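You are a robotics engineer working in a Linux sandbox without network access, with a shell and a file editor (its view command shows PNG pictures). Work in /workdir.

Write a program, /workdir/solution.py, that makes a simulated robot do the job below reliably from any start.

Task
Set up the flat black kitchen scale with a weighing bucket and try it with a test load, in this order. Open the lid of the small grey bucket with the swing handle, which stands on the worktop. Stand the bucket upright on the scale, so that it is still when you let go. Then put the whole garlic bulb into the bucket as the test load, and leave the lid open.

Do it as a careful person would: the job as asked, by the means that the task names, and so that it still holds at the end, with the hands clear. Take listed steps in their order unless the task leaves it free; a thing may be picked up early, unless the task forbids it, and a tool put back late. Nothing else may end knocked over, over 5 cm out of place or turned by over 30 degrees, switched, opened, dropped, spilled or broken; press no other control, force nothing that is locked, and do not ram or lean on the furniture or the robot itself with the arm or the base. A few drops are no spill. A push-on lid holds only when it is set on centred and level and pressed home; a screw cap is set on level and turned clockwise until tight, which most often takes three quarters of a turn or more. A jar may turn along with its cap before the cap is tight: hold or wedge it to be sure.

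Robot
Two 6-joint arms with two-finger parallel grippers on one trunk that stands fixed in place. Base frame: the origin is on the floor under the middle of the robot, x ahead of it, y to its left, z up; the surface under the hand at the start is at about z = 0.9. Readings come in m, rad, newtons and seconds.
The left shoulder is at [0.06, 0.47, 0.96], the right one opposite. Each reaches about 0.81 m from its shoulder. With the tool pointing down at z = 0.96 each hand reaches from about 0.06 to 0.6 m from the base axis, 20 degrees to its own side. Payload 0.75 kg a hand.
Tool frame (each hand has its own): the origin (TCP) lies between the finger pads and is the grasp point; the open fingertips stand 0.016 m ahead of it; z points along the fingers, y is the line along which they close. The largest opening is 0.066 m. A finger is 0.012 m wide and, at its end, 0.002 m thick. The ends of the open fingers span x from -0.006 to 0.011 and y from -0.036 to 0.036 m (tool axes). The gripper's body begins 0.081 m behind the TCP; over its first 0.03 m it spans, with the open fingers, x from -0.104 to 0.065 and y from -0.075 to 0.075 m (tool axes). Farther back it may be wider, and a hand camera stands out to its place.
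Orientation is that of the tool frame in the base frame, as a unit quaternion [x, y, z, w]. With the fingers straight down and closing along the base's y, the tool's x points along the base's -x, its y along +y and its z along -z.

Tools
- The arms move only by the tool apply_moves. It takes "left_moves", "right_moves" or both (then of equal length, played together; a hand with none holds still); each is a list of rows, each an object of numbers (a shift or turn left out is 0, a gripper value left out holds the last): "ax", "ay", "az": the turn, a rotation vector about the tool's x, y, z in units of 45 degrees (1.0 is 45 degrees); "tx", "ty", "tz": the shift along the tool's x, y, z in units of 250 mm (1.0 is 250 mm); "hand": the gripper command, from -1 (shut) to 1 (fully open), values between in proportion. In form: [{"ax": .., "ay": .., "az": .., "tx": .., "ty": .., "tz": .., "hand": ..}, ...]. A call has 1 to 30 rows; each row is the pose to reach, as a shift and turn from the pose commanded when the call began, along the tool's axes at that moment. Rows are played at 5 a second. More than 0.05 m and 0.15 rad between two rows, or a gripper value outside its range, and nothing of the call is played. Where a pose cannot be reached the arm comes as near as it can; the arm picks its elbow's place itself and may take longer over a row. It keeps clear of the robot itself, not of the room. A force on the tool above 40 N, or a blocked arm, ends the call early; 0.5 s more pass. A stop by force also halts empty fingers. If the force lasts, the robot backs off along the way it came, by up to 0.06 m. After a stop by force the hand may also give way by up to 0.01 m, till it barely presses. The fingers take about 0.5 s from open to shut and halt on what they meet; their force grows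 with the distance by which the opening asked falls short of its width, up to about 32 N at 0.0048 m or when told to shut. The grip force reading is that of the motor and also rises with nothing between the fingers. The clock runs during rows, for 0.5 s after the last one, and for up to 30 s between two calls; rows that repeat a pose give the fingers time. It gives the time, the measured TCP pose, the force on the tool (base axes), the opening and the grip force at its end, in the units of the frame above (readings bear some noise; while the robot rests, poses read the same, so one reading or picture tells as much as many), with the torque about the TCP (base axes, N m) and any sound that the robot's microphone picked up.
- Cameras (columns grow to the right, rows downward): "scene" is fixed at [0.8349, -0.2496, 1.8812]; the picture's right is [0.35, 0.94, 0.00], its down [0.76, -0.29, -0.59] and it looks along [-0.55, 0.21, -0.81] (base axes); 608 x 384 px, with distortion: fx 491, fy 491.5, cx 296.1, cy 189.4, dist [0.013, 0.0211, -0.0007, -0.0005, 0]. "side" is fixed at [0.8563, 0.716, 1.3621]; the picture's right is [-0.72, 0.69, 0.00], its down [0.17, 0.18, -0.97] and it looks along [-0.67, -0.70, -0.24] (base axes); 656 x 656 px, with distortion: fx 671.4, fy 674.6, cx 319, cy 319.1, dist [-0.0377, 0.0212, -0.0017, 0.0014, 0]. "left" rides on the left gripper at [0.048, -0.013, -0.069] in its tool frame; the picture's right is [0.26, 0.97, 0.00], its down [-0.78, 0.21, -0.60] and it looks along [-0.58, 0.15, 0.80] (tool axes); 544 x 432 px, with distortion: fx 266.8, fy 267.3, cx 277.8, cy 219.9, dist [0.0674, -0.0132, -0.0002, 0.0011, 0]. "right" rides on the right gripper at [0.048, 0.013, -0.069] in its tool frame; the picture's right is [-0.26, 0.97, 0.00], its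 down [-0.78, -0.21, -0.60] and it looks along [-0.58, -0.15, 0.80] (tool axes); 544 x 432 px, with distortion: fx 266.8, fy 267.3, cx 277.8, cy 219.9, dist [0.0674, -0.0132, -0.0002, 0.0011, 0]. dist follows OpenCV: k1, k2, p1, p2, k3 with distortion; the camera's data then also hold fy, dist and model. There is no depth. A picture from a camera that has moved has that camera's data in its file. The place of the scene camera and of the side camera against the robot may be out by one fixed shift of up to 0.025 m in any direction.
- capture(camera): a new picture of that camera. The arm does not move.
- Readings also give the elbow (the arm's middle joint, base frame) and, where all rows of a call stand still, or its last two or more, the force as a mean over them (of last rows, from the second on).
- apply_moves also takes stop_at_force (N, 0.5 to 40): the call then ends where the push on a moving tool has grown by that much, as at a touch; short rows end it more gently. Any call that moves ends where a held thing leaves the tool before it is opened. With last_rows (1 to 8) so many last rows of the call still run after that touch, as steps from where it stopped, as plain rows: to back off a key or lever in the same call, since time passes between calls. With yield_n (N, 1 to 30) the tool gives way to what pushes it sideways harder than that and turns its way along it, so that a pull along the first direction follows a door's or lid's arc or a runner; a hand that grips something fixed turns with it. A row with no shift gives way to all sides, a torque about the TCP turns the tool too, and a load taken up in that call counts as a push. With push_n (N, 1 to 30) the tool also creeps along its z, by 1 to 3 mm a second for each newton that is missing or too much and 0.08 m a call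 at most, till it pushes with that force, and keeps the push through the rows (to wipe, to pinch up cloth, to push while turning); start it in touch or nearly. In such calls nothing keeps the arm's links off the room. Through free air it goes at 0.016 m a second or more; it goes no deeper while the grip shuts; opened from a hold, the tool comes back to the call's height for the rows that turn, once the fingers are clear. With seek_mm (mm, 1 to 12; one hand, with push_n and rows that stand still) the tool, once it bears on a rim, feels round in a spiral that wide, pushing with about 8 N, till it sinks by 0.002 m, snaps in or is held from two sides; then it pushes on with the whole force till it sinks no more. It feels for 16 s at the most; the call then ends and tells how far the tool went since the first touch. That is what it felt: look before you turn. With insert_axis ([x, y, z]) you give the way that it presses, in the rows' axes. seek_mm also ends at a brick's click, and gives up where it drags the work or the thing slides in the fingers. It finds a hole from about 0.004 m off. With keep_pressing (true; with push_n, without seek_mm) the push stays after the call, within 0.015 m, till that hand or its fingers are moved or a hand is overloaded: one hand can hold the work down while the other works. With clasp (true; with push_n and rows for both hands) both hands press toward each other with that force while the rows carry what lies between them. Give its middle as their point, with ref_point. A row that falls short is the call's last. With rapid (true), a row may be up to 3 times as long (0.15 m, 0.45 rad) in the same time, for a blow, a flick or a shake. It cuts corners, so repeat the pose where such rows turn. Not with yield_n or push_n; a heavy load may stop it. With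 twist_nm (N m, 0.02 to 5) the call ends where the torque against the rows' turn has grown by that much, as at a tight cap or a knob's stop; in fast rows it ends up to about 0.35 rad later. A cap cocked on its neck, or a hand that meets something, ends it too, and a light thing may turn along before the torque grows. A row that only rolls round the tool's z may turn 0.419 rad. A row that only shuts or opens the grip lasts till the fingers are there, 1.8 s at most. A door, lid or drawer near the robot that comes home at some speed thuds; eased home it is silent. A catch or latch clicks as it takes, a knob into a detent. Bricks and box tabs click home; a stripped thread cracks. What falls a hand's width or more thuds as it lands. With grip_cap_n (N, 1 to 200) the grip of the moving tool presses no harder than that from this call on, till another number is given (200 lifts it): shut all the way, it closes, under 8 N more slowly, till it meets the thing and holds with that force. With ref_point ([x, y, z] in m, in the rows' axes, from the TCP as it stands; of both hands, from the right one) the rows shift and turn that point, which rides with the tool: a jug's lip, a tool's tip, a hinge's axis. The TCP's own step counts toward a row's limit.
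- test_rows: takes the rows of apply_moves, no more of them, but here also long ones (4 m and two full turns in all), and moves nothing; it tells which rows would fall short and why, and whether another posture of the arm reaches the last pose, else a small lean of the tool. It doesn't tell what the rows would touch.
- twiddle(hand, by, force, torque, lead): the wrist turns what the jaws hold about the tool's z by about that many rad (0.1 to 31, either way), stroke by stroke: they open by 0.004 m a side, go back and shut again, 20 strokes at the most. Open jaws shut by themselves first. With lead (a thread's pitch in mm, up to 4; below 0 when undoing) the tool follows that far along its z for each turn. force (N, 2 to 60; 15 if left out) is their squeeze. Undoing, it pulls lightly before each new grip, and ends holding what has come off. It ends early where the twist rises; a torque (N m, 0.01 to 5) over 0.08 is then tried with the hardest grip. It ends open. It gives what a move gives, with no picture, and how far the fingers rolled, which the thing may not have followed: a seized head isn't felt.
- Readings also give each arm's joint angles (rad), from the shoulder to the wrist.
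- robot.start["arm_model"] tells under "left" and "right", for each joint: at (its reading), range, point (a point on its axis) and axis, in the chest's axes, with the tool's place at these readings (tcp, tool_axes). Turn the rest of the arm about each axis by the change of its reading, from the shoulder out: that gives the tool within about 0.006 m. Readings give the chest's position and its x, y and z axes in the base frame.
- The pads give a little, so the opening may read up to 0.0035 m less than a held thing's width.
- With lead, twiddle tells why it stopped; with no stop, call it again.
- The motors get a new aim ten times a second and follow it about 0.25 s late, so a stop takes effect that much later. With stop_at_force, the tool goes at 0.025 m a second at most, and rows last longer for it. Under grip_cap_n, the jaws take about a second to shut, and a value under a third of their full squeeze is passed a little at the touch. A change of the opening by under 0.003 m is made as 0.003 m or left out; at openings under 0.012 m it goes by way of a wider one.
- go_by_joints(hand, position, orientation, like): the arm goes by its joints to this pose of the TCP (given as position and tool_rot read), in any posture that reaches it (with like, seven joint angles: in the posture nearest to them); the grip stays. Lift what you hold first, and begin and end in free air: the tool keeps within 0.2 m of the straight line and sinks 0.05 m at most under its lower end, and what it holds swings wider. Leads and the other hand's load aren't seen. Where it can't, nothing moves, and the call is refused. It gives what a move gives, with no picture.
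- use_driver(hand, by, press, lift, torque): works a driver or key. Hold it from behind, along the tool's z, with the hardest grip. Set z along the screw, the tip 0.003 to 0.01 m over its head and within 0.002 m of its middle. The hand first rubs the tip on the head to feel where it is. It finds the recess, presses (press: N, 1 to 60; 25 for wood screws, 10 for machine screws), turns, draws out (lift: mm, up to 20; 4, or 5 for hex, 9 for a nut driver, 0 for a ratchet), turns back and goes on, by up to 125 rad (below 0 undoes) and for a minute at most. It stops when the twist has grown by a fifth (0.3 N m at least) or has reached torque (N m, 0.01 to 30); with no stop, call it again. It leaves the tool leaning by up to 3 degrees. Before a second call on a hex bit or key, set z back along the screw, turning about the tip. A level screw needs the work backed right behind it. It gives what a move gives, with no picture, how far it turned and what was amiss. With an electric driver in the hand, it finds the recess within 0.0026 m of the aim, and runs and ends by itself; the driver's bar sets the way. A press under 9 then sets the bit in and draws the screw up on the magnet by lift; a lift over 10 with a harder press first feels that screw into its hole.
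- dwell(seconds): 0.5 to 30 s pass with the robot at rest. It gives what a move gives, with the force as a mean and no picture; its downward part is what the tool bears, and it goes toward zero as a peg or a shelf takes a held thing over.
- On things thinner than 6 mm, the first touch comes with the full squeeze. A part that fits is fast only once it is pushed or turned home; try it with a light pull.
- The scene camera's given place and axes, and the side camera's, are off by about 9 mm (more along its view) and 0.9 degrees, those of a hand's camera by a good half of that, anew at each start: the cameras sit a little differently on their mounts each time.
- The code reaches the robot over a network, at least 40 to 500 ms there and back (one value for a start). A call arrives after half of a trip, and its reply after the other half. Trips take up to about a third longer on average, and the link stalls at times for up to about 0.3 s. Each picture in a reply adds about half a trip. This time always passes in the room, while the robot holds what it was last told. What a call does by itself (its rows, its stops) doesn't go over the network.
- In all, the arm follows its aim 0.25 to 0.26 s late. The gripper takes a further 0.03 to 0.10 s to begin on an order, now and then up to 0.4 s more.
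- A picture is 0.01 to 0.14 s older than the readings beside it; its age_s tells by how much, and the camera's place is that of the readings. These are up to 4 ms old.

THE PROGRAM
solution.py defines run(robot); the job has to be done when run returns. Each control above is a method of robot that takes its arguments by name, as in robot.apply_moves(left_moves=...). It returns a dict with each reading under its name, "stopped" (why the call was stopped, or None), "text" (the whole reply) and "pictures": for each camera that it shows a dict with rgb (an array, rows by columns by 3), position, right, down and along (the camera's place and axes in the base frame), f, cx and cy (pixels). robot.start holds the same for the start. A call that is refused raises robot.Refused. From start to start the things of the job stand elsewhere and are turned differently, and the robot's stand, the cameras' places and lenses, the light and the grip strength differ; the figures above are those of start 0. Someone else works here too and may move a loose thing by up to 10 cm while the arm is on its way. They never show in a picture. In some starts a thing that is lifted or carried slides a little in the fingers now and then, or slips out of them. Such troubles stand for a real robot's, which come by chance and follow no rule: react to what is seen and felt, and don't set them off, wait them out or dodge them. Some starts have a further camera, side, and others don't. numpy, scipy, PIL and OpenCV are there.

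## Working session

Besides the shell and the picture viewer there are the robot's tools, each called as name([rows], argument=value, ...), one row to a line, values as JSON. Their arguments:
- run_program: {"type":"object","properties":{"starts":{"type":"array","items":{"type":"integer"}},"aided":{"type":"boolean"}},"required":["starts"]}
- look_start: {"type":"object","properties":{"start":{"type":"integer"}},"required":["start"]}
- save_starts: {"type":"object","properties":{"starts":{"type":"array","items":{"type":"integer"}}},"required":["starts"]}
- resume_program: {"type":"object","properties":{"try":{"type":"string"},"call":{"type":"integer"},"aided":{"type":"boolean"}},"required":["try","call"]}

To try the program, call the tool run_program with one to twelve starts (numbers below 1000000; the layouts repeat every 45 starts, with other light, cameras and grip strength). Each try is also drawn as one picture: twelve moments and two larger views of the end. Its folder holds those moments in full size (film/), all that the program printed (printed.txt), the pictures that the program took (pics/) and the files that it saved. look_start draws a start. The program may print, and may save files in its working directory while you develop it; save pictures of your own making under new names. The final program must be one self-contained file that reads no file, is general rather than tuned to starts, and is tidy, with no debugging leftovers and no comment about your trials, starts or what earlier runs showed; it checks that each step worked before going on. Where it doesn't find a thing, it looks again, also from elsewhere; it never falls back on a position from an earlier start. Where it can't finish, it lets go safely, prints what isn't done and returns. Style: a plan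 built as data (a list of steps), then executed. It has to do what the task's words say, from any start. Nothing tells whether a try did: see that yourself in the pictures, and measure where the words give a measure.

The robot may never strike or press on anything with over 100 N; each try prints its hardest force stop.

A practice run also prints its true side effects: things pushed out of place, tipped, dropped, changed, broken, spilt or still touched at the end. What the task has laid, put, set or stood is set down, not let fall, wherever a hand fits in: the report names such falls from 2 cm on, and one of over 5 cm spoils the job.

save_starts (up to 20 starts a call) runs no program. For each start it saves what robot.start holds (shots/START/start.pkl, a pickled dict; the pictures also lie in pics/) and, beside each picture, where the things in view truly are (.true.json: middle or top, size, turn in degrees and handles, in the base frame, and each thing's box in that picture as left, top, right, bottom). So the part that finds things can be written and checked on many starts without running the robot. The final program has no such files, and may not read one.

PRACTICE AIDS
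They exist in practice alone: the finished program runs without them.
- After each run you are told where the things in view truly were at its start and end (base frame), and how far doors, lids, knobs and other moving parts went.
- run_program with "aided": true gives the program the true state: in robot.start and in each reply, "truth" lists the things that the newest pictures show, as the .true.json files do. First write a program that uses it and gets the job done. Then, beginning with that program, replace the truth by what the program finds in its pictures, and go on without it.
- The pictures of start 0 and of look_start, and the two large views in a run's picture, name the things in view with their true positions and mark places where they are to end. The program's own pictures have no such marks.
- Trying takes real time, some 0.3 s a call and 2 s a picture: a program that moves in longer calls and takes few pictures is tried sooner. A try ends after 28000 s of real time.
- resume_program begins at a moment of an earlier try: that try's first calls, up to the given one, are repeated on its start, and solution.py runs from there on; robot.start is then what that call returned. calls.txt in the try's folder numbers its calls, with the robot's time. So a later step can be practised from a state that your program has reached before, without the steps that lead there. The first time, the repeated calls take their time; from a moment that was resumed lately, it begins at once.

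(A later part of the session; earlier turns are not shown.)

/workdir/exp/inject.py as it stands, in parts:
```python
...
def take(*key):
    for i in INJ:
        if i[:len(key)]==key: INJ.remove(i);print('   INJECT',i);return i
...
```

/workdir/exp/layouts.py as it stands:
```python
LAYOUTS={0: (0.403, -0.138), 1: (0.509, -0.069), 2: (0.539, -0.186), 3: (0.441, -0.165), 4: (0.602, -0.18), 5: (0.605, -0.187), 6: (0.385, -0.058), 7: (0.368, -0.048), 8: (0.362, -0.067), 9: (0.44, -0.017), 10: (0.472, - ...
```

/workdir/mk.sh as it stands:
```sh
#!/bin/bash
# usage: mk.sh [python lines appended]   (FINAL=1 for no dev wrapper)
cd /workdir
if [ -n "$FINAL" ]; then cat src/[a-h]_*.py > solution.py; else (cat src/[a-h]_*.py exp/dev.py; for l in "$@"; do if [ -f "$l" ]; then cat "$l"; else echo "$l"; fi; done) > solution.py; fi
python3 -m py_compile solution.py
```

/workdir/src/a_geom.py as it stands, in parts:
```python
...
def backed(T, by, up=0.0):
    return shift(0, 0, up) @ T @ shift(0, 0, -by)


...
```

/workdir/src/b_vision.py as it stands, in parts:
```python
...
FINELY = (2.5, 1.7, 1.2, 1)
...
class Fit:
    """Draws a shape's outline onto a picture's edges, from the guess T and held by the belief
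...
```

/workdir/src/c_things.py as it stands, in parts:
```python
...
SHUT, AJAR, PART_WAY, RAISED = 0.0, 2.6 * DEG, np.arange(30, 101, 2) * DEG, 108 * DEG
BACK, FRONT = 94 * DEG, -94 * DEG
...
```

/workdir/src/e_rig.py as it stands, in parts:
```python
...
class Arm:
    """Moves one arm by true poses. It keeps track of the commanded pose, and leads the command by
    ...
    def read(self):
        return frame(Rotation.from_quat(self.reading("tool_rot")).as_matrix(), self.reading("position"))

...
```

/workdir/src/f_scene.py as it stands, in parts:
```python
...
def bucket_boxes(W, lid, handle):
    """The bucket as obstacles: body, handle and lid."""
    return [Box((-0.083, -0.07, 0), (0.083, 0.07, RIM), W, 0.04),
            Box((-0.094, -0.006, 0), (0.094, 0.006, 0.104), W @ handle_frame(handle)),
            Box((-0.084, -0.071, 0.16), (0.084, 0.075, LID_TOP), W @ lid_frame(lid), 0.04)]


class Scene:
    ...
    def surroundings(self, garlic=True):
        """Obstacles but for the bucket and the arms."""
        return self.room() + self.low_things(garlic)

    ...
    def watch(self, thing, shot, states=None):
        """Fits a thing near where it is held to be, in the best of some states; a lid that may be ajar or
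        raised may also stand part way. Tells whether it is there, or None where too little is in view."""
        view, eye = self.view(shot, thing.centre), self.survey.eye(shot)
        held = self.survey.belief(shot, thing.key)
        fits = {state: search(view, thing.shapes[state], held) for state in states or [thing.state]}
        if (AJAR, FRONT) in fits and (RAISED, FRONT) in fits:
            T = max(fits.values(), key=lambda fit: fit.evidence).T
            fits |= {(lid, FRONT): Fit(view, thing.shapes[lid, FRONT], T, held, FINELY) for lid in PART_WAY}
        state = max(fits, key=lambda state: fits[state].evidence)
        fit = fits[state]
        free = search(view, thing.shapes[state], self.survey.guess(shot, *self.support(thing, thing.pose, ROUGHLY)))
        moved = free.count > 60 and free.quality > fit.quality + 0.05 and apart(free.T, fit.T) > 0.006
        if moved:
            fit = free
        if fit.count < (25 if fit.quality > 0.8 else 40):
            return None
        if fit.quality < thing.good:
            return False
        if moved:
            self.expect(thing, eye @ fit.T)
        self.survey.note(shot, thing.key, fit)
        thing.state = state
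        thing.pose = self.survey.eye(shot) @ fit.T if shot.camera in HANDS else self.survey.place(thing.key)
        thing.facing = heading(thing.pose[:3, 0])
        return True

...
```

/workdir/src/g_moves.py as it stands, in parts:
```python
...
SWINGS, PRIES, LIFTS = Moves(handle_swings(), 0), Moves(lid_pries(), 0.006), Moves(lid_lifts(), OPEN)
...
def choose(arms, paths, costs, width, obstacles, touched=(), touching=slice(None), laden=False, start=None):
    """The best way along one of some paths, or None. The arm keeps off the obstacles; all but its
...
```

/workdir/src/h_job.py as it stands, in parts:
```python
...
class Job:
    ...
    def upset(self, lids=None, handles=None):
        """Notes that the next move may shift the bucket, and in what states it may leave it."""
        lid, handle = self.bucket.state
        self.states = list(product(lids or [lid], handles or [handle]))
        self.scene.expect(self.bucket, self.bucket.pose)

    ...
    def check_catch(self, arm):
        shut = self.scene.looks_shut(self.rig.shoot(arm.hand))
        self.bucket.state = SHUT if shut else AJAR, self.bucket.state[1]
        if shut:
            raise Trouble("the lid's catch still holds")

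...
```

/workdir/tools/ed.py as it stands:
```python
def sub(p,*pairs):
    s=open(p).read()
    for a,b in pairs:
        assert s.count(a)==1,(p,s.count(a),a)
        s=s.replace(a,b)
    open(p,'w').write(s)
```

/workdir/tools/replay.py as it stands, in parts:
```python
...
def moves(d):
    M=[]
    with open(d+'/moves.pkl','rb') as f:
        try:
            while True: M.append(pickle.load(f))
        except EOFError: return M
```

```bash
cd /workdir && cat src/h_job.py
```

```text
# ---------------------------------------------------------------- choosing how

YAWS = np.arange(0, 360, 15) * DEG
LIFT = shift(0, 0, 0.025)


class Planner:
    """Picks arms, holds and places for the things as the scene now has them."""

    def __init__(self, scene):
        self.scene, self.bucket, self.scale = scene, scene.bucket, scene.scale
        self.arms = list(scene.rig.arms.values())

    def way_to(self, moves):
        W = self.bucket.pose
        return choose(self.arms, W @ moves.paths, moves.costs, moves.width, self.scene.surroundings(),
                      bucket_boxes(W, *self.bucket.state))

    def way_to_grasp(self, W):
        obstacles = self.scene.surroundings(garlic=False) + bucket_boxes(W, *self.bucket.state)
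        return choose(self.arms, shift(*self.scene.garlic) @ GRASPS.paths, GRASPS.costs, OPEN, obstacles)

    def way_to_drop(self, W, grasp):
        rim = carry(W, ring(0.078, 0.065, 0.036, RIM - 0.005, 2))
        rim = balls_at(np.linspace(rim, np.roll(rim, 1, 0), 8), 0.006)
        obstacles = self.scene.room() + bucket_boxes(W, RAISED, self.bucket.state[1])[1:] + [Balls(rim)]
        return choose([grasp.arm], W @ DROPS.paths, DROPS.costs, OPEN, obstacles, start=grasp.q[-1])

    def free_places(self):
        """Poses for the bucket on the free stretch between the scale and the trays."""
        spots = self.scene.site + grid(((-0.13, -0.265), (0.07, -0.165)), 0.033)
        feet = balls_at(np.c_[spots, np.full(len(spots), WORKTOP)][:, None], FOOT_RADIUS)
        gaps = clearance(feet, self.scene.low_things())
        spots = spots[gaps >= min(0.025, gaps.max())]
        return standing(spots[:, :1], spots[:, 1:], YAWS, WORKTOP).reshape(-1, 4, 4)

    def pan_places(self):
        """Poses for the bucket on the scale, and for each how hard it is to put the garlic in."""
        places, costs = standing(*self.scale.pose[:2, 3], YAWS, WORKTOP + PAN), np.zeros((len(YAWS), 1))
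        for i, place in enumerate([] if self.scene.garlic is None else places):
            grasp = self.way_to_grasp(place)
            drop = grasp and self.way_to_drop(place, grasp)
            costs[i] = -0.3 * (grasp.merit + drop.merit) if drop else 1.0
        return places, costs - costs.min()

    def carry_reach(self, places):
        """For each place of the bucket, how well one hand can take it from there to the scale."""
        (pan, costs), merits = self.pan_places(), []
        starts, ends = slice(len(places)), slice(len(places), None)
        lifted = LIFT @ np.concatenate([shift(0, 0, PAN) @ places, pan])
        for _, q, spare in postures(self.arms, lifted[:, None, None] @ LID_PINCHES.paths, laden=True):
            far = np.abs(q[starts, None, :, -1] - q[ends, :, -1]).max(-1) > 2
            merits.append((np.minimum(spare[starts, None], spare[ends]) - far - costs - LID_PINCHES.costs).max((1, 2)))
        return np.max(merits, 0)

    def way_to_slide(self, moves, places, costs, lifted=False):
        """The best way to take the bucket by one of some holds to one of some places, and that place."""
        W, hold = self.bucket.pose, moves.paths[:, -1]
        start = np.broadcast_to(W @ moves.paths, (len(places), *moves.paths.shape))
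        moved = LIFT @ slides(W, places, curved=True) if lifted else slides(W, places)
        leave = places[:, None, None] @ moves.paths[:, :0:-1]
        paths = np.concatenate([start, moved[:, None] @ hold[:, None], leave], 2)
        way = choose(self.arms, paths.reshape(-1, *paths.shape[2:]), (costs + moves.costs).ravel(), moves.width,
                     self.scene.surroundings(), bucket_boxes(W, *self.bucket.state)[:2 if lifted else 3], slice(3),
                     lifted)
        if way is None:
            return None, None
        return way._replace(index=way.index % len(hold)), places[way.index // len(hold)]

    def way_to_carry(self):
        return self.way_to_slide(LID_PINCHES, *self.pan_places(), lifted=True)

    def way_to_drag(self, moves, openings):
        """A drag to where the moves still needed to open the lid, and then the carry, are within reach."""
        places = self.free_places()
        merits = self.carry_reach(places)
        if openings:
            merits = np.min([reach(self.arms, move, places) for move in openings], 0) + 0.15 * np.maximum(merits, 0)
        costs = 3 * (AMPLE - merits)[:, None] + drag_costs(self.bucket.pose, places, moves.paths[:, -1])
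        return self.way_to_slide(moves, places, costs)


# ---------------------------------------------------------------- the job

class Job:
    def __init__(self, robot):
        self.rig = Rig(robot)
        self.scene = Scene(self.rig)
        self.planner = Planner(self.scene)
        self.bucket, self.scale, self.arms = self.scene.bucket, self.scene.scale, self.planner.arms
        self.states = [self.bucket.state]
        self.calibrated = self.loaded = self.checked = False
        self.drags = self.slides = 0

    # -- what is done

    def located(self):
        return self.calibrated and None not in (self.bucket.key, self.scale.key)

    def lid_raised(self):
        return self.bucket.state[0] == RAISED

    def lid_free(self):
        return self.bucket.state[0] != SHUT

    def handle_ready(self):
        return self.lid_free() or self.bucket.state[1] == FRONT

    def openings(self):
        """The moves that the lid still needs."""
        steps = (SWINGS, self.handle_ready), (PRIES, self.lid_free), (LIFTS, self.lid_raised)
        return [moves for moves, done in steps if not done()]

    def tab_in_reach(self):
        least = -0.1 if self.drags > 1 or self.handle_ready() else ENOUGH
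        return all(way and way.merit > least for way in map(self.planner.way_to, self.openings()))

    def lid_in_reach(self):
        if self.on_scale():
            return True
        way = self.planner.way_to_carry()[0]
        return way is not None and way.merit > (0.05, 0.0, -0.2)[min(self.drags, 2)]

    def on_scale(self):
        off = carry(inv(self.scale.pose), self.bucket.pose[:3, 3]) - [0, 0, PAN]
        return norm(off[:2]) < 0.02 and abs(off[2]) < 0.008 and lean(self.bucket.pose) < 4 * DEG

    # -- looking

    def locate(self):
        scene = self.scene
        if self.bucket.pose is None:
            next(scene.leads(self.bucket, self.states), None)
        if self.bucket.key is None:
            scene.find(self.bucket, self.states)
            self.states = [self.bucket.state]
        if self.scale.key is None:
            scene.find(self.scale, [None])
        if not self.calibrated:
            self.rig.survey.forget(self.scale.key)
            scene.site, self.scale.key = self.scale.pose[:2, 3], None
            for arm in self.arms[::-1]:
                scene.calibrate(arm)
            scene.find(self.scale, [None])
            scene.site = self.scale.pose[:2, 3]
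            for camera in self.rig.fixed:
                shot = self.rig.shoot(camera)
                for thing in self.bucket, self.scale:
                    scene.watch(thing, shot)
            self.calibrated = True
            scene.find_garlic()

    def look_again(self, arm):
        """Sees where and in what state a move has left the bucket."""
        raised = any(lid == RAISED for lid, _ in self.states)
        self.scene.face(arm, self.bucket.centre + [0, 0, 0.04 * raised], 0.3 + 0.04 * raised)
        self.scene.confirm(self.bucket, arm, self.states)
        self.states = [self.bucket.state]

    def upset(self, lids=None, handles=None):
        """Notes that the next move may shift the bucket, and in what states it may leave it."""
        lid, handle = self.bucket.state
        self.states = list(product(lids or [lid], handles or [handle]))
        self.scene.expect(self.bucket, self.bucket.pose)

    def approach(self, moves, way):
        """Takes a hand to a way's second pose, looking at the bucket first. Gives the arm and the poses."""
        if way is None:
            raise Trouble("no arm reaches there")
        arm, planned = way.arm, self.bucket.pose
        self.scene.park(self.rig.other(arm))
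        arm.swing(way.q[0], self.scene.obstacles(arm), grip=OPEN)
        looked_about = not self.scene.confirm(self.bucket, arm)
        if apart(planned, self.bucket.pose) > 0.025:
            raise Trouble("the bucket has been moved")
        if looked_about:
            arm.swing(way.q[0], self.scene.obstacles(arm), grip=OPEN)
        if moves is LIFTS:
            self.check_catch(arm)
        path = self.bucket.pose @ moves.paths[way.index]
        arm.grip(moves.width)
        arm.engaged = moves.width
        arm.glide(path[1], pace=0.02)
        arm.settle(path[1])
        return arm, path

    def check_catch(self, arm):
        shut = self.scene.looks_shut(self.rig.shoot(arm.hand))
        self.bucket.state = SHUT if shut else AJAR, self.bucket.state[1]
        if shut:
            raise Trouble("the lid's catch still holds")

    # -- the lid

    def drag_bucket(self):
        moves = HANDLE_PINCHES[self.bucket.state[1]]
        way, place = self.planner.way_to_drag(moves, self.openings())
        if way and self.drags in (0, 1) and apart(place, self.bucket.pose) < 0.02:
            self.drags = 2
            return
        arm, path = self.approach(moves, way)
        _, leave, hold = moves.paths[way.index]
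        self.drags += 1
        arm.glide(path[2], pace=0.01)
        arm.pinch(200, 0.005, 0.02, "handle")
        try:
            arm.glide(*slides(self.bucket.pose, place[None])[0] @ hold, pace=0.012, rest=1)
        finally:
            self.scene.expect(self.bucket, arm.pose @ inv(hold), ROUGHLY)
        arm.grip(moves.width)
        arm.glide(place @ leave, pace=0.015)
        self.look_again(arm)

    def swing_handle(self):
        arm, path = self.approach(SWINGS, self.planner.way_to(SWINGS))
        self.upset(handles=(BACK, FRONT))
        arm.glide(path[2], pace=0.012)
        arm.glide(*path[3:], pace=0.012)
        self.bucket.state = SHUT, FRONT
        self.look_again(arm)

    def pry_lid(self):
        arm, path = self.approach(PRIES, self.planner.way_to(PRIES))
        arm.glide(path[2], pace=0.01)
        arm.settle(path[2])
        self.upset(lids=(SHUT, AJAR))
        arm.glide(path[3], pace=0.008)
        for width in (0.017, 0.02, 0.023, 0.026):
            arm.glide(backed(path[3], 0, max(0, width - 0.018) / 2), grip=width, rest=2, grip_cap_n=200)
        arm.grip(PRIES.width)
        arm.glide(path[2], path[1], pace=0.01)
        arm.glide(path[0], grip=OPEN, rest=1)
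        if self.scene.confirm(self.bucket, arm, self.states):
            self.check_catch(arm)

    def raise_lid(self):
        arm, path = self.approach(LIFTS, self.planner.way_to(LIFTS))
        self.upset(lids=(SHUT, AJAR, RAISED))
        arm.glide(*path[2:-2], pace=0.008, rest=1)
        arm.glide(*path[-2:], pace=0.015)
        self.bucket.state, self.drags = self.states[-1], 0
        self.look_again(arm)

    # -- the bucket onto the scale

    def carry_bucket(self):
        way, place = self.planner.way_to_carry()
        arm, path = self.approach(LID_PINCHES, way)
        scene, watcher, start = self.scene, self.rig.other(arm), self.bucket.pose
        scene.face(watcher, carry(0.6 * place + 0.4 * start, [0, 0, 0.07]), 0.42, [Balls(arm.balls(way.q, OPEN))])
        if not self.scale_under(place):
            raise Trouble("the scale is not where it was")
        arm.glide(path[2], pace=0.012)
        arm.pinch(200, 0.006, 0.02, "lid")
        self.hold, self.unladen_trim = LID_PINCHES.paths[way.index, 2], arm.trim
        try:
            self.persist(self.hover, arm, LIFT @ place)
            if not self.scale_under(place):
                if self.scale.key is None:
                    raise Trouble("the scale is not where it was")
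                place = standing(*self.scale.pose[:2, 3], heading(place[:3, 0]), WORKTOP + PAN)
                self.persist(self.hover, arm, LIFT @ place)
            self.persist(self.set_down, arm, place)
        except Trouble:
            with suppress(Trouble):
                self.persist(self.hover, arm, shift(0, 0, (arm.pose @ inv(self.hold) - start)[2, 3]) @ start)
            self.persist(self.set_down, arm, scene.support(self.bucket, arm.pose @ inv(self.hold), ROUGHLY)[0])
            raise
        finally:
            scene.expect(self.bucket, arm.pose @ inv(self.hold), ROUGHLY)
        arm.grip(0.022)
        arm.grip(LID_PINCHES.width)
        arm.glide(backed(place @ self.hold, 0.1), pace=0.015, rest=1)
        scene.confirm(self.bucket, watcher)

    @staticmethod
    def persist(move, arm, place):
        """Makes a move with the held bucket, and takes it up again after a stop."""
        for left in (2, 1, 0):
            if arm.width < 0.006:
                raise Trouble("the lid has slipped from the fingers")
            try:
                return move(arm, place)
            except Stop:
                if not left:
                    raise

    def scale_under(self, place):
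        """Whether the middle of the scale's pan is still at a place."""
        return self.scene.glance(self.scale) and norm((self.scale.pose - place)[:2, 3]) < 0.008

    def hover(self, arm, place):
        """Takes the held bucket to a pose in short stretches, making up for how it hangs. Where the lid
        slides far in the fingers before the bucket is over the scale, it has to be taken anew."""
        hold, width, start = self.hold, arm.width, arm.pose @ inv(self.hold)
        way = slides(start, place[None], int(apart(start, place) / 0.05) + 2, curved=True)[0]
        for k in range(len(way)):
            arm.glide(*way[max(k - 1, 0):k + 1] @ self.hold, pace=0.012 if k else 0.008, rest=1)
            arm.settle(way[k] @ self.hold, 0.006, tries=1)
            over = self.see_hold(arm) and self.scene.beyond_scale(self.bucket.pose[:3, 3]) < 0.01
            slid = norm((self.hold - hold)[:3, 3]) > 0.018 or arm.width < width - 0.002
            if slid and not over and (self.slides < 3 or k < 2):
                self.slides += 1
                raise Trouble("the lid has slid in the fingers")

    def set_down(self, arm, place):
        """Lowers the held bucket till it stands, and takes off the lead that made up for its weight."""
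        arm.glide(backed(place @ self.hold, 0, 0.012), pace=0.006)
        arm.settle(backed(place @ self.hold, 0, 0.012), 0.002)
        self.see_hold(arm)
        arm.glide(place @ self.hold, pace=0.005)
        arm.trim = self.unladen_trim
        arm.glide(backed(place @ self.hold, 0, -0.003), pace=0.005, rest=3)

    def see_hold(self, arm):
        """Sees how the bucket hangs in the fingers, with the other hand or else a fixed camera, if it can."""
        hold, survey = self.hold, self.rig.survey
        into = np.block([[hold[:3, :3], np.cross(hold[:3, 3], hold[:3, :3].T).T], [np.zeros((3, 3)), hold[:3, :3]]])
        self.bucket.pose = arm.pose @ inv(hold)
        for camera in [self.rig.other(arm).hand] + self.rig.fixed:
            shot = self.rig.shoot(camera)
            mean, cov = survey.guess(shot, arm.pose, [0.008, 0.003, 0.008, 0.06, 0.07, 0.06])
            fit = search(self.scene.view(shot, self.bucket.centre), self.bucket.shapes[self.bucket.state],
                         (mean @ inv(hold), into @ cov @ into.T))
            if fit.count > 80 and fit.quality > 0.48:
                self.bucket.pose = survey.eye(shot) @ fit.T
                self.hold = inv(self.bucket.pose) @ arm.pose
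                return True
        return False

    # -- the garlic

    def garlic_inside(self):
        way = self.planner.way_to(PEEKS)
        if way is None:
            return False
        self.scene.park(self.rig.other(way.arm))
        way.arm.swing(way.q[0], self.scene.obstacles(way.arm), grip=OPEN)
        return self.scene.pale_patch(self.rig.shoot(way.arm.hand)) > 0.45

    def find_garlic(self):
        if not self.scene.find_garlic():
            self.loaded = self.garlic_inside()
            if not self.loaded:
                raise Trouble("the garlic can't be seen")

    def load_garlic(self):
        scene = self.scene
        grasp, planned = self.planner.way_to_grasp(self.bucket.pose), scene.garlic
        drop = grasp and self.planner.way_to_drop(self.bucket.pose, grasp)
        if not drop:
            raise Trouble("no arm reaches both the garlic and the bucket")
        arm = grasp.arm
        scene.park(self.rig.other(arm))
        arm.swing(grasp.q[0], scene.obstacles(arm), grip=OPEN)
        for _ in range(2):
            if not scene.watch_garlic(self.rig.shoot(arm.hand), planned, 0.04):
                scene.garlic = None
                raise Trouble("the garlic is not where it was")
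            path, arm.engaged = shift(*scene.garlic) @ GRASPS.paths[grasp.index], OPEN
            arm.glide(path[1], pace=0.02)
            arm.settle(path[1])
        scene.garlic = None
        arm.glide(path[2], pace=0.008)
        arm.pinch(12, 0.035, 0.063, "garlic")
        arm.load = BULB_RADIUS + 0.006
        try:
            self.take_garlic_over(arm, path[3], drop)
        except Trouble:
            if arm.width > 0.035:
                arm.swing(grasp.q[3], scene.obstacles(arm), pace=0.025)
                arm.glide(path[2], pace=0.008, rest=1)
            raise
        finally:
            arm.load, arm.engaged = 0.0, OPEN
        arm.grip(OPEN)
        self.loaded = True
        arm.glide(*self.bucket.pose @ DROPS.paths[drop.index, 1::-1], pace=0.01)

    def take_garlic_over(self, arm, lifted, drop):
        arm.glide(lifted, pace=0.015)
        arm.swing(drop.q[0], self.scene.obstacles(arm), pace=0.025)
        planned, key = self.bucket.pose, self.bucket.key
        if self.scene.glance(self.bucket) and apart(planned, self.bucket.pose) > 0.02:
            raise Trouble("the bucket has been moved")
        self.bucket.pose, self.bucket.key = planned, key
        path = planned @ DROPS.paths[drop.index]
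        arm.glide(path[1], pace=0.01)
        arm.settle(path[1], 0.002)
        arm.glide(path[2], pace=0.008, rest=1)
        if arm.width < 0.035:
            raise Trouble("the garlic has slipped from the fingers")

    def check_result(self):
        scene = self.scene
        shows = self.garlic_inside()
        if not shows and scene.find_garlic():
            self.loaded = False
            raise Trouble("the garlic lies outside the bucket")
        arm = scene.nearest_arm(self.bucket.centre)
        scene.park(self.rig.other(arm))
        self.upset(lids=[RAISED] if shows else [SHUT, RAISED])
        self.look_again(arm)
        scene.glance(self.scale)
        scene.park(arm)
        self.checked = self.located() and self.lid_raised() and self.on_scale()

    def step_back(self):
        """Lets go after a trouble, and has the bucket looked for anew, in any state."""
        for arm in self.arms:
            with suppress(Trouble):
                arm.withdraw()
        if self.calibrated:
            self.bucket.key = None
            self.states = [(SHUT, FRONT), (RAISED, FRONT), (AJAR, FRONT) if self.lid_free() else (SHUT, BACK)]


Step = namedtuple("Step", "what done do tries")
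PLAN = [
    Step("find the things", Job.located, Job.locate, 24),
    Step("turn the lid's tab toward a hand", Job.tab_in_reach, Job.drag_bucket, 9),
    Step("swing the handle under the tab", Job.handle_ready, Job.swing_handle, 5),
    Step("spring the lid's catch", Job.lid_free, Job.pry_lid, 9),
    Step("open the lid", Job.lid_raised, Job.raise_lid, 10),
    Step("turn the lid toward a hand that reaches the scale", Job.lid_in_reach, Job.drag_bucket, 10),
    Step("stand the bucket on the scale", Job.on_scale, Job.carry_bucket, 10),
    Step("find the garlic", lambda job: job.loaded or job.scene.garlic is not None, Job.find_garlic, 7),
    Step("put the garlic into the bucket", lambda job: job.loaded, Job.load_garlic, 7),
    Step("check the result and clear the hands", lambda job: job.checked, Job.check_result, 4),
]


def run(robot):
    job, tries = Job(robot), Counter()
    while True:
        step = next((step for step in PLAN if not step.done(job)), None)
        if step is None or tries[step] == step.tries:
            break
        tries[step] += 1
        print(step.what)
        try:
            step.do(job)
        except Trouble as trouble:
            print("  " + str(trouble))
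            job.step_back()
    if step:
        for arm in job.arms:
            with suppress(Trouble):
                job.scene.park(arm)
        print("Not done, or not seen to be done: " + "; ".join(left.what for left in PLAN[PLAN.index(step):]))
```

```bash
cd /workdir && cat > /tmp/e1.py <<'EOF'
exec(open('tools/ed.py').read())
sub('src/f_scene.py',
("""        if (AJAR, FRONT) in fits and (RAISED, FRONT) in fits:
            T = max(fits.values(), key=lambda fit: fit.evidence).T
            fits |= {(lid, FRONT): Fit(view, thing.shapes[lid, FRONT], T, held, FINELY) for lid in PART_WAY}
        state = max(fits, key=lambda state: fits[state].evidence)
        fit = fits[state]
""",
"""        state = max(fits, key=lambda state: fits[state].evidence)
        fit = fits[state]
        if (AJAR, FRONT) in fits and (RAISED, FRONT) in fits:
            others = {lid: Fit(view, thing.shapes[lid, FRONT], fit.T, held, FINELY) for lid in PART_WAY}
            lid = max(others, key=lambda lid: others[lid].evidence)
            if others[lid].evidence > fit.evidence + 15:
                state, fit = (lid, FRONT), others[lid]
"""))
sub('src/h_job.py',
("""        W = self.bucket.pose
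        return choose(self.arms, W @ moves.paths, moves.costs, moves.width, self.scene.surroundings(),
                      bucket_boxes(W, *self.bucket.state))
""",
"""        W, (lid, handle) = self.bucket.pose, self.bucket.state
        return choose(self.arms, W @ moves.paths, moves.costs, moves.width, self.scene.surroundings(),
                      bucket_boxes(W, AJAR if moves is LIFTS else lid, handle))
"""),
("raised = any(lid == RAISED for lid, _ in self.states)", "raised = any(lid > AJAR for lid, _ in self.states)"),
("""        if moves is LIFTS:
            self.check_catch(arm)
""", """        if moves is LIFTS and self.bucket.state[0] == AJAR:
            self.check_catch(arm)
"""),
("self.upset(lids=[RAISED] if shows else [SHUT, RAISED])", "self.upset(lids=[RAISED] if shows else [SHUT, AJAR, RAISED])"),
)
EOF
python3 /tmp/e1.py && cat tools/ed.py && cat exp/inject.py && cat exp/scen.py && cat exp/dev.py
```

```text
def sub(p,*pairs):
    s=open(p).read()
    for a,b in pairs:
        assert s.count(a)==1,(p,s.count(a),a)
        s=s.replace(a,b)
    open(p,'w').write(s)
# belief corruption: equals the thing having been moved the other way
INJ=[];RNG=np.random.default_rng(5)
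def take(*key):
    for i in INJ:
        if i[:len(key)]==key: INJ.remove(i);print('   INJECT',i);return i
def misplace(job,what,far,turn=0):
    s=job.scene
    for _ in range(300):
        a=RNG.uniform(0,6.28);d=far*np.array([np.cos(a),np.sin(a),0])
        if what=='garlic':
            p=s.garlic+d
            if s.beyond_scale(p)>0.04 and .28<p[0]<s.site[0]+.1: s.garlic=p;break
        else:
            t=getattr(s,what);T=shift(*d)@t.pose@frame(rz(turn*DEG),[0,0,0])
            if what=='scale' and norm((T-s.bucket.pose)[:2,3])>.19 and T[0,3]<s.site[0]+.06 or what=='bucket' and s.beyond_scale(T[:3,3])>.075 and .36<T[0,3]<s.site[0]+.09 and T[1,3]>s.site[1]-.33:
                s.expect(t,T,[.002,.002,.0005,.002,.002,.01]);break
    print('   shifted',what,np.round(d[:2]*1000))
def injected(step,name):
    def do(job):
        i=take('pre',name)
        if i: misplace(job,*i[2:])
        job.now=name
        step.do(job)
        if take('trouble',name): raise Trouble('injected')
    return step._replace(do=do)
PLAN[:]=[injected(s,n) for s,n in zip(PLAN,'find drag1 swing pry lift drag2 carry findg garlic check'.split())]
_confirm=Scene.confirm;JOB=None
def confirm(s,thing,arm,states=None):
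    r=_confirm(s,thing,arm,states)
    if sys._getframe(1).f_code.co_name=='approach':
        i=take('post',JOB.now)
        if i:
            misplace(JOB,*i[2:])
            global apart
            _apart=apart
            def once(a,b):
                global apart
                apart=_apart;return 0
            apart=once
    return r
Scene.confirm=confirm
_wg=Scene.watch_garlic
def wg(s,shot,near,within):
    r=_wg(s,shot,near,within);print('   #%d garlic watch'%SPY.n,r,s.garlic)
    if r and within<.05:
        s.nwg=getattr(s,'nwg',0)+1
        if s.nwg==2:
            i=take('post','garlic')
            if i: misplace(JOB,*i[2:])
    return r
Scene.watch_garlic=wg
_tgo=Job.take_garlic_over
def tgo(job,arm,lifted,drop):
    i=take('gslip')
    if i:
        _swing=arm.swing
        def swing(goal,obst,**k):
            del arm.swing
            path=arm.route(goal,obst);arm.play(path[:max(1,int(i[1]*len(path)))],pace=.025);arm.grip(OPEN);arm.grip(0);_swing(goal,obst,**k)
        arm.swing=swing
    return _tgo(job,arm,lifted,drop)
Job.take_garlic_over=tgo
_sh2=Job.see_hold
def sh2(job,arm):
    job.nsh=getattr(job,'nsh',0)+1
    if take('bslip',job.nsh): arm.grip(.03);arm.send([backed(arm.aim,.02,.0),backed(arm.aim,.04,0)]*1) if 0 else None;arm.grip(0)
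    i=take('midscale',job.nsh)
    if i: misplace(job,'scale',i[2])
    return _sh2(job,arm)
Job.see_hold=sh2
_run2=run;_init=Job.__init__
def init(job,robot):
    global JOB
    _init(job,robot);JOB=job
Job.__init__=init
def run(robot):
    global FIXED_CAMERAS
    c=[t for t in robot.start['truth'] if t['name']=='food waste caddy'][0]['centre']
    layout=min(LAYOUTS,key=lambda s:norm(np.subtract(LAYOUTS[s],c[:2])))
    INJ[:]=SCEN.get(layout,[]);print('layout',layout,INJ)
    if take('noside'): FIXED_CAMERAS=('scene',)
    _run2(robot)
    if INJ: print('unused',INJ)
SCEN={24:[('noside',)],22:[('noside',),('pre','swing','bucket',.09,15)],25:[('pre','pry','bucket',.07,-20),('bslip',3)]}

import pickle,os,sys,time,traceback
np.set_printoptions(precision=3,suppress=True,linewidth=170)
RESUME=None;TRACE=False;STOP_AFTER=None;HOOK=None
class Spy:
    def __init__(s,robot):
        s.r=robot;s.start=robot.start;s.Refused=robot.Refused;s.n=0;s.pics=0;s.T={};s.clock=0;s.take(robot.start)
    def take(s,r):
        for t in r.get('truth',[]): s.T[t['name']]=t
        s.clock=r.get('clock',s.clock)
    def __getattr__(s,name):
        def f(**kw):
            try: r=getattr(s.r,name)(**kw)
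            except s.Refused as e: print('   #%d REFUSED'%s.n,name,e);raise
            s.n+=1;s.take(r);s.pics+=name=='capture'
            if r.get('stopped'): print('   #%d STOP'%s.n,r['stopped'].split('(the read')[0][11:])
            for k in r:
                if ('heard' in k or 'reach' in k) and r[k]: print('   #%d'%s.n,k,str(r[k])[:90])
            if name in('apply_moves','go_by_joints'):
                h='left' if 'left_moves' in kw or kw.get('hand')=='left' else 'right'
                pickle.dump((s.n,h,np.delete(r[h+'_joint angles'],2),np.r_[r[h+'_wrist_force'],r[h+'_ft_torque']],r[h+'_width'],r[h+'_grasp_force'],bool(r.get('stopped'))),open('moves.pkl','ab'))
            if TRACE and name=='apply_moves':
                h='left' if 'left_moves' in kw else 'right'
                print('   #%d %s rows %d'%(s.n,h[0],len(kw[h+'_moves'])),np.array(r[h+'_position']),'F',np.round(r[h+'_wrist_force']),'w %.4f g %.0f'%(r[h+'_width'],r[h+'_grasp_force']))
            return r
        return f
    def W(s):
        c=s.T['food waste caddy'];return standing(c['centre'][0],c['centre'][1],(c['yaw']+180)*DEG,c['foot_top_z'][0])
    def truth(s):
        if 'food waste caddy' not in s.T: return ''
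        c,l,h=[s.T.get('food waste caddy'+k) for k in('',' lid',' handle')]
        return 'TRUE %.3f %.3f %.3f tab %d tilt %s lid %s handle %s'%(*c['centre'][:2],c['foot_top_z'][0],wrap((c['yaw']-90)*DEG)/DEG,c['tilt'],l and l['now'],h and h['now'])
class Pick(pickle.Pickler):
    def persistent_id(s,o):
        if isinstance(o,type) and globals().get(o.__name__) is o: return o.__name__
        if isinstance(o,Spy): return 'SPY'
        if isinstance(o,np.ndarray) and o.ndim==3 and o.dtype==np.uint8: return 'NOPIC'
class Unpick(pickle.Unpickler):
    def persistent_load(s,k): return None if k=='NOPIC' else globals()[k]
def said(job):
    b=job.bucket
    if b.pose is None: return ''
    return 'est %.3f %.3f %.3f tab %d lid %d handle %d'%(*b.pose[:3,3],heading(b.pose[:3,1])/DEG,b.state[0]/DEG,b.state[1]/DEG)
def logged(step):
    def do(job):
        Pick(open('ck%03d.pkl'%SPY.n,'wb')).dump((SPY.n,SPY.T,job));t=time.process_time();print('   #%d'%SPY.n,'clock %.0f'%SPY.clock)
        try: step.do(job)
        finally: print('   #%d'%SPY.n,said(job),'|',SPY.truth(),'cpu %.0f pics %d'%(time.process_time()-t,SPY.pics))
        if step.do.__name__==STOP_AFTER: raise SystemExit
    return step._replace(do=do)
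PEEK_FIRST=False
def load_garlic(job):
    if PEEK_FIRST and not hasattr(job,'peeked'): job.peeked=1;print('   empty');job.garlic_inside()
    Job.load_garlic(job)
PLAN[:]=[s._replace(do=load_garlic) if s.do is Job.load_garlic else s for s in PLAN]
PLAN[:]=[logged(s) for s in PLAN]
_watch=Scene.watch;_search=search;FITS=[]
def search(*a,**k):
    f=_search(*a,**k);FITS.append(f);return f
def watch(s,thing,shot,states=None):
    del FITS[:];before=thing.pose,thing.key;ok=_watch(s,thing,shot,states)
    print('   #%d watch %s %s'%(SPY.n,thing.name,shot.camera),'OK' if ok else 'NO' if ok is False else 'FEW',' '.join('%.2f/%d/%.0f'%(f.quality,f.count,getattr(f,'strain',0)) for f in FITS),'moved %.1f%s'%(1000*apart(before[0],thing.pose),' NEW' if before[1]!=thing.key else ''));return ok
Scene.watch=watch
_gi=Scene.pale_patch
def gi(s,shot):
    r=_gi(s,shot);print('   #%d peek %.2f'%(SPY.n,r));return r
Scene.pale_patch=gi
_sh=Job.see_hold
def sh(s,arm):
    del FITS[:];before=s.hold
    try: return _sh(s,arm)
    finally:
        E=before@inv(s.hold);c=SPY.T.get('food waste caddy')
        print('   #%d hold'%SPY.n,' '.join('%.2f/%d'%(f.quality,f.count) for f in FITS),'dz %.0f rot %.0f z %.0f w %.1f'%(1000*E[2,3],norm(twist(E)[3:])/DEG,1000*(s.bucket.pose[2,3]-.9),1000*arm.width),c and 'true %.0f tilt %d'%(1000*(c['centre'][2]-.979),c['tilt']))
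Job.see_hold=sh
_approach=Job.approach
def approach(s,m,w,*a,**k):
    if w: print('   way %s%s merit %.2f spare %.2f #%d'%(w.arm.hand,'+-'[int(w.q[0,4]<0)],w.merit,w.spare,w.index))
    return _approach(s,m,w,*a,**k)
Job.approach=approach
_run=run;_Job=Job
def run(robot):
    global SPY,Job
    SPY=Spy(robot);out=sys.stdout;sys.stdout=open('log.txt','w',buffering=1)
    if RESUME:
        SPY.n,SPY.T,job=Unpick(open(RESUME,'rb')).load();Job.__init__=lambda s,r:s.__dict__.update(job.__dict__);[a.__dict__.setdefault('adrift',False) for a in job.arms];job.scene.shunned=[];job.bucket.shapes={k:bucket_shape(*k) for k in job.bucket.shapes}
    try: HOOK(Job(SPY)) if HOOK else _run(SPY)
    except SystemExit: pass
    except Exception: print(traceback.format_exc());print(traceback.format_exc(),file=out)
    sys.stdout=out
    print('END calls %d pics %d clock %.0f cpu %.0f'%(SPY.n,SPY.pics,SPY.clock,time.process_time()))
```

```bash
cd /workdir && cat >> exp/inject.py <<'EOF'
_glide=Arm.glide
def glide(arm,*poses,**k):
    if JOB is not None and getattr(JOB,'now','')=='lift':
        if k.get('pace')==0.008 and len(poses)>10:
            i=take('shortlift')
            if i:
                poses=poses[:i[1]];arm.cut=poses[-1]
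        elif getattr(arm,'cut',None) is not None:
            poses=(backed(arm.cut,0.03,-0.005),backed(arm.cut,0.07,-0.005));arm.cut=None
    return _glide(arm,*poses,**k)
Arm.glide=glide
EOF
cat > exp/scen.py <<'EOF'
SCEN={1:[('shortlift',11)],2:[('shortlift',9)],3:[('shortlift',7)],4:[('shortlift',12)]}
EOF
./mk.sh exp/layouts.py exp/scen.py exp/inject.py; awk 'length>120' src/*.py; cat tools/lg2.sh
```

```text
#!/bin/bash
/workdir/tools/lg.sh "$@" | sed -E 's/\{#[0-9]+ garlic watch True[^}]*\}/g+/g; s/\{#[0-9]+ garlic watch False[^}]*\}/g-/g; s/ \{shifted [^}]*\}//g' | cut -c1-2200
```

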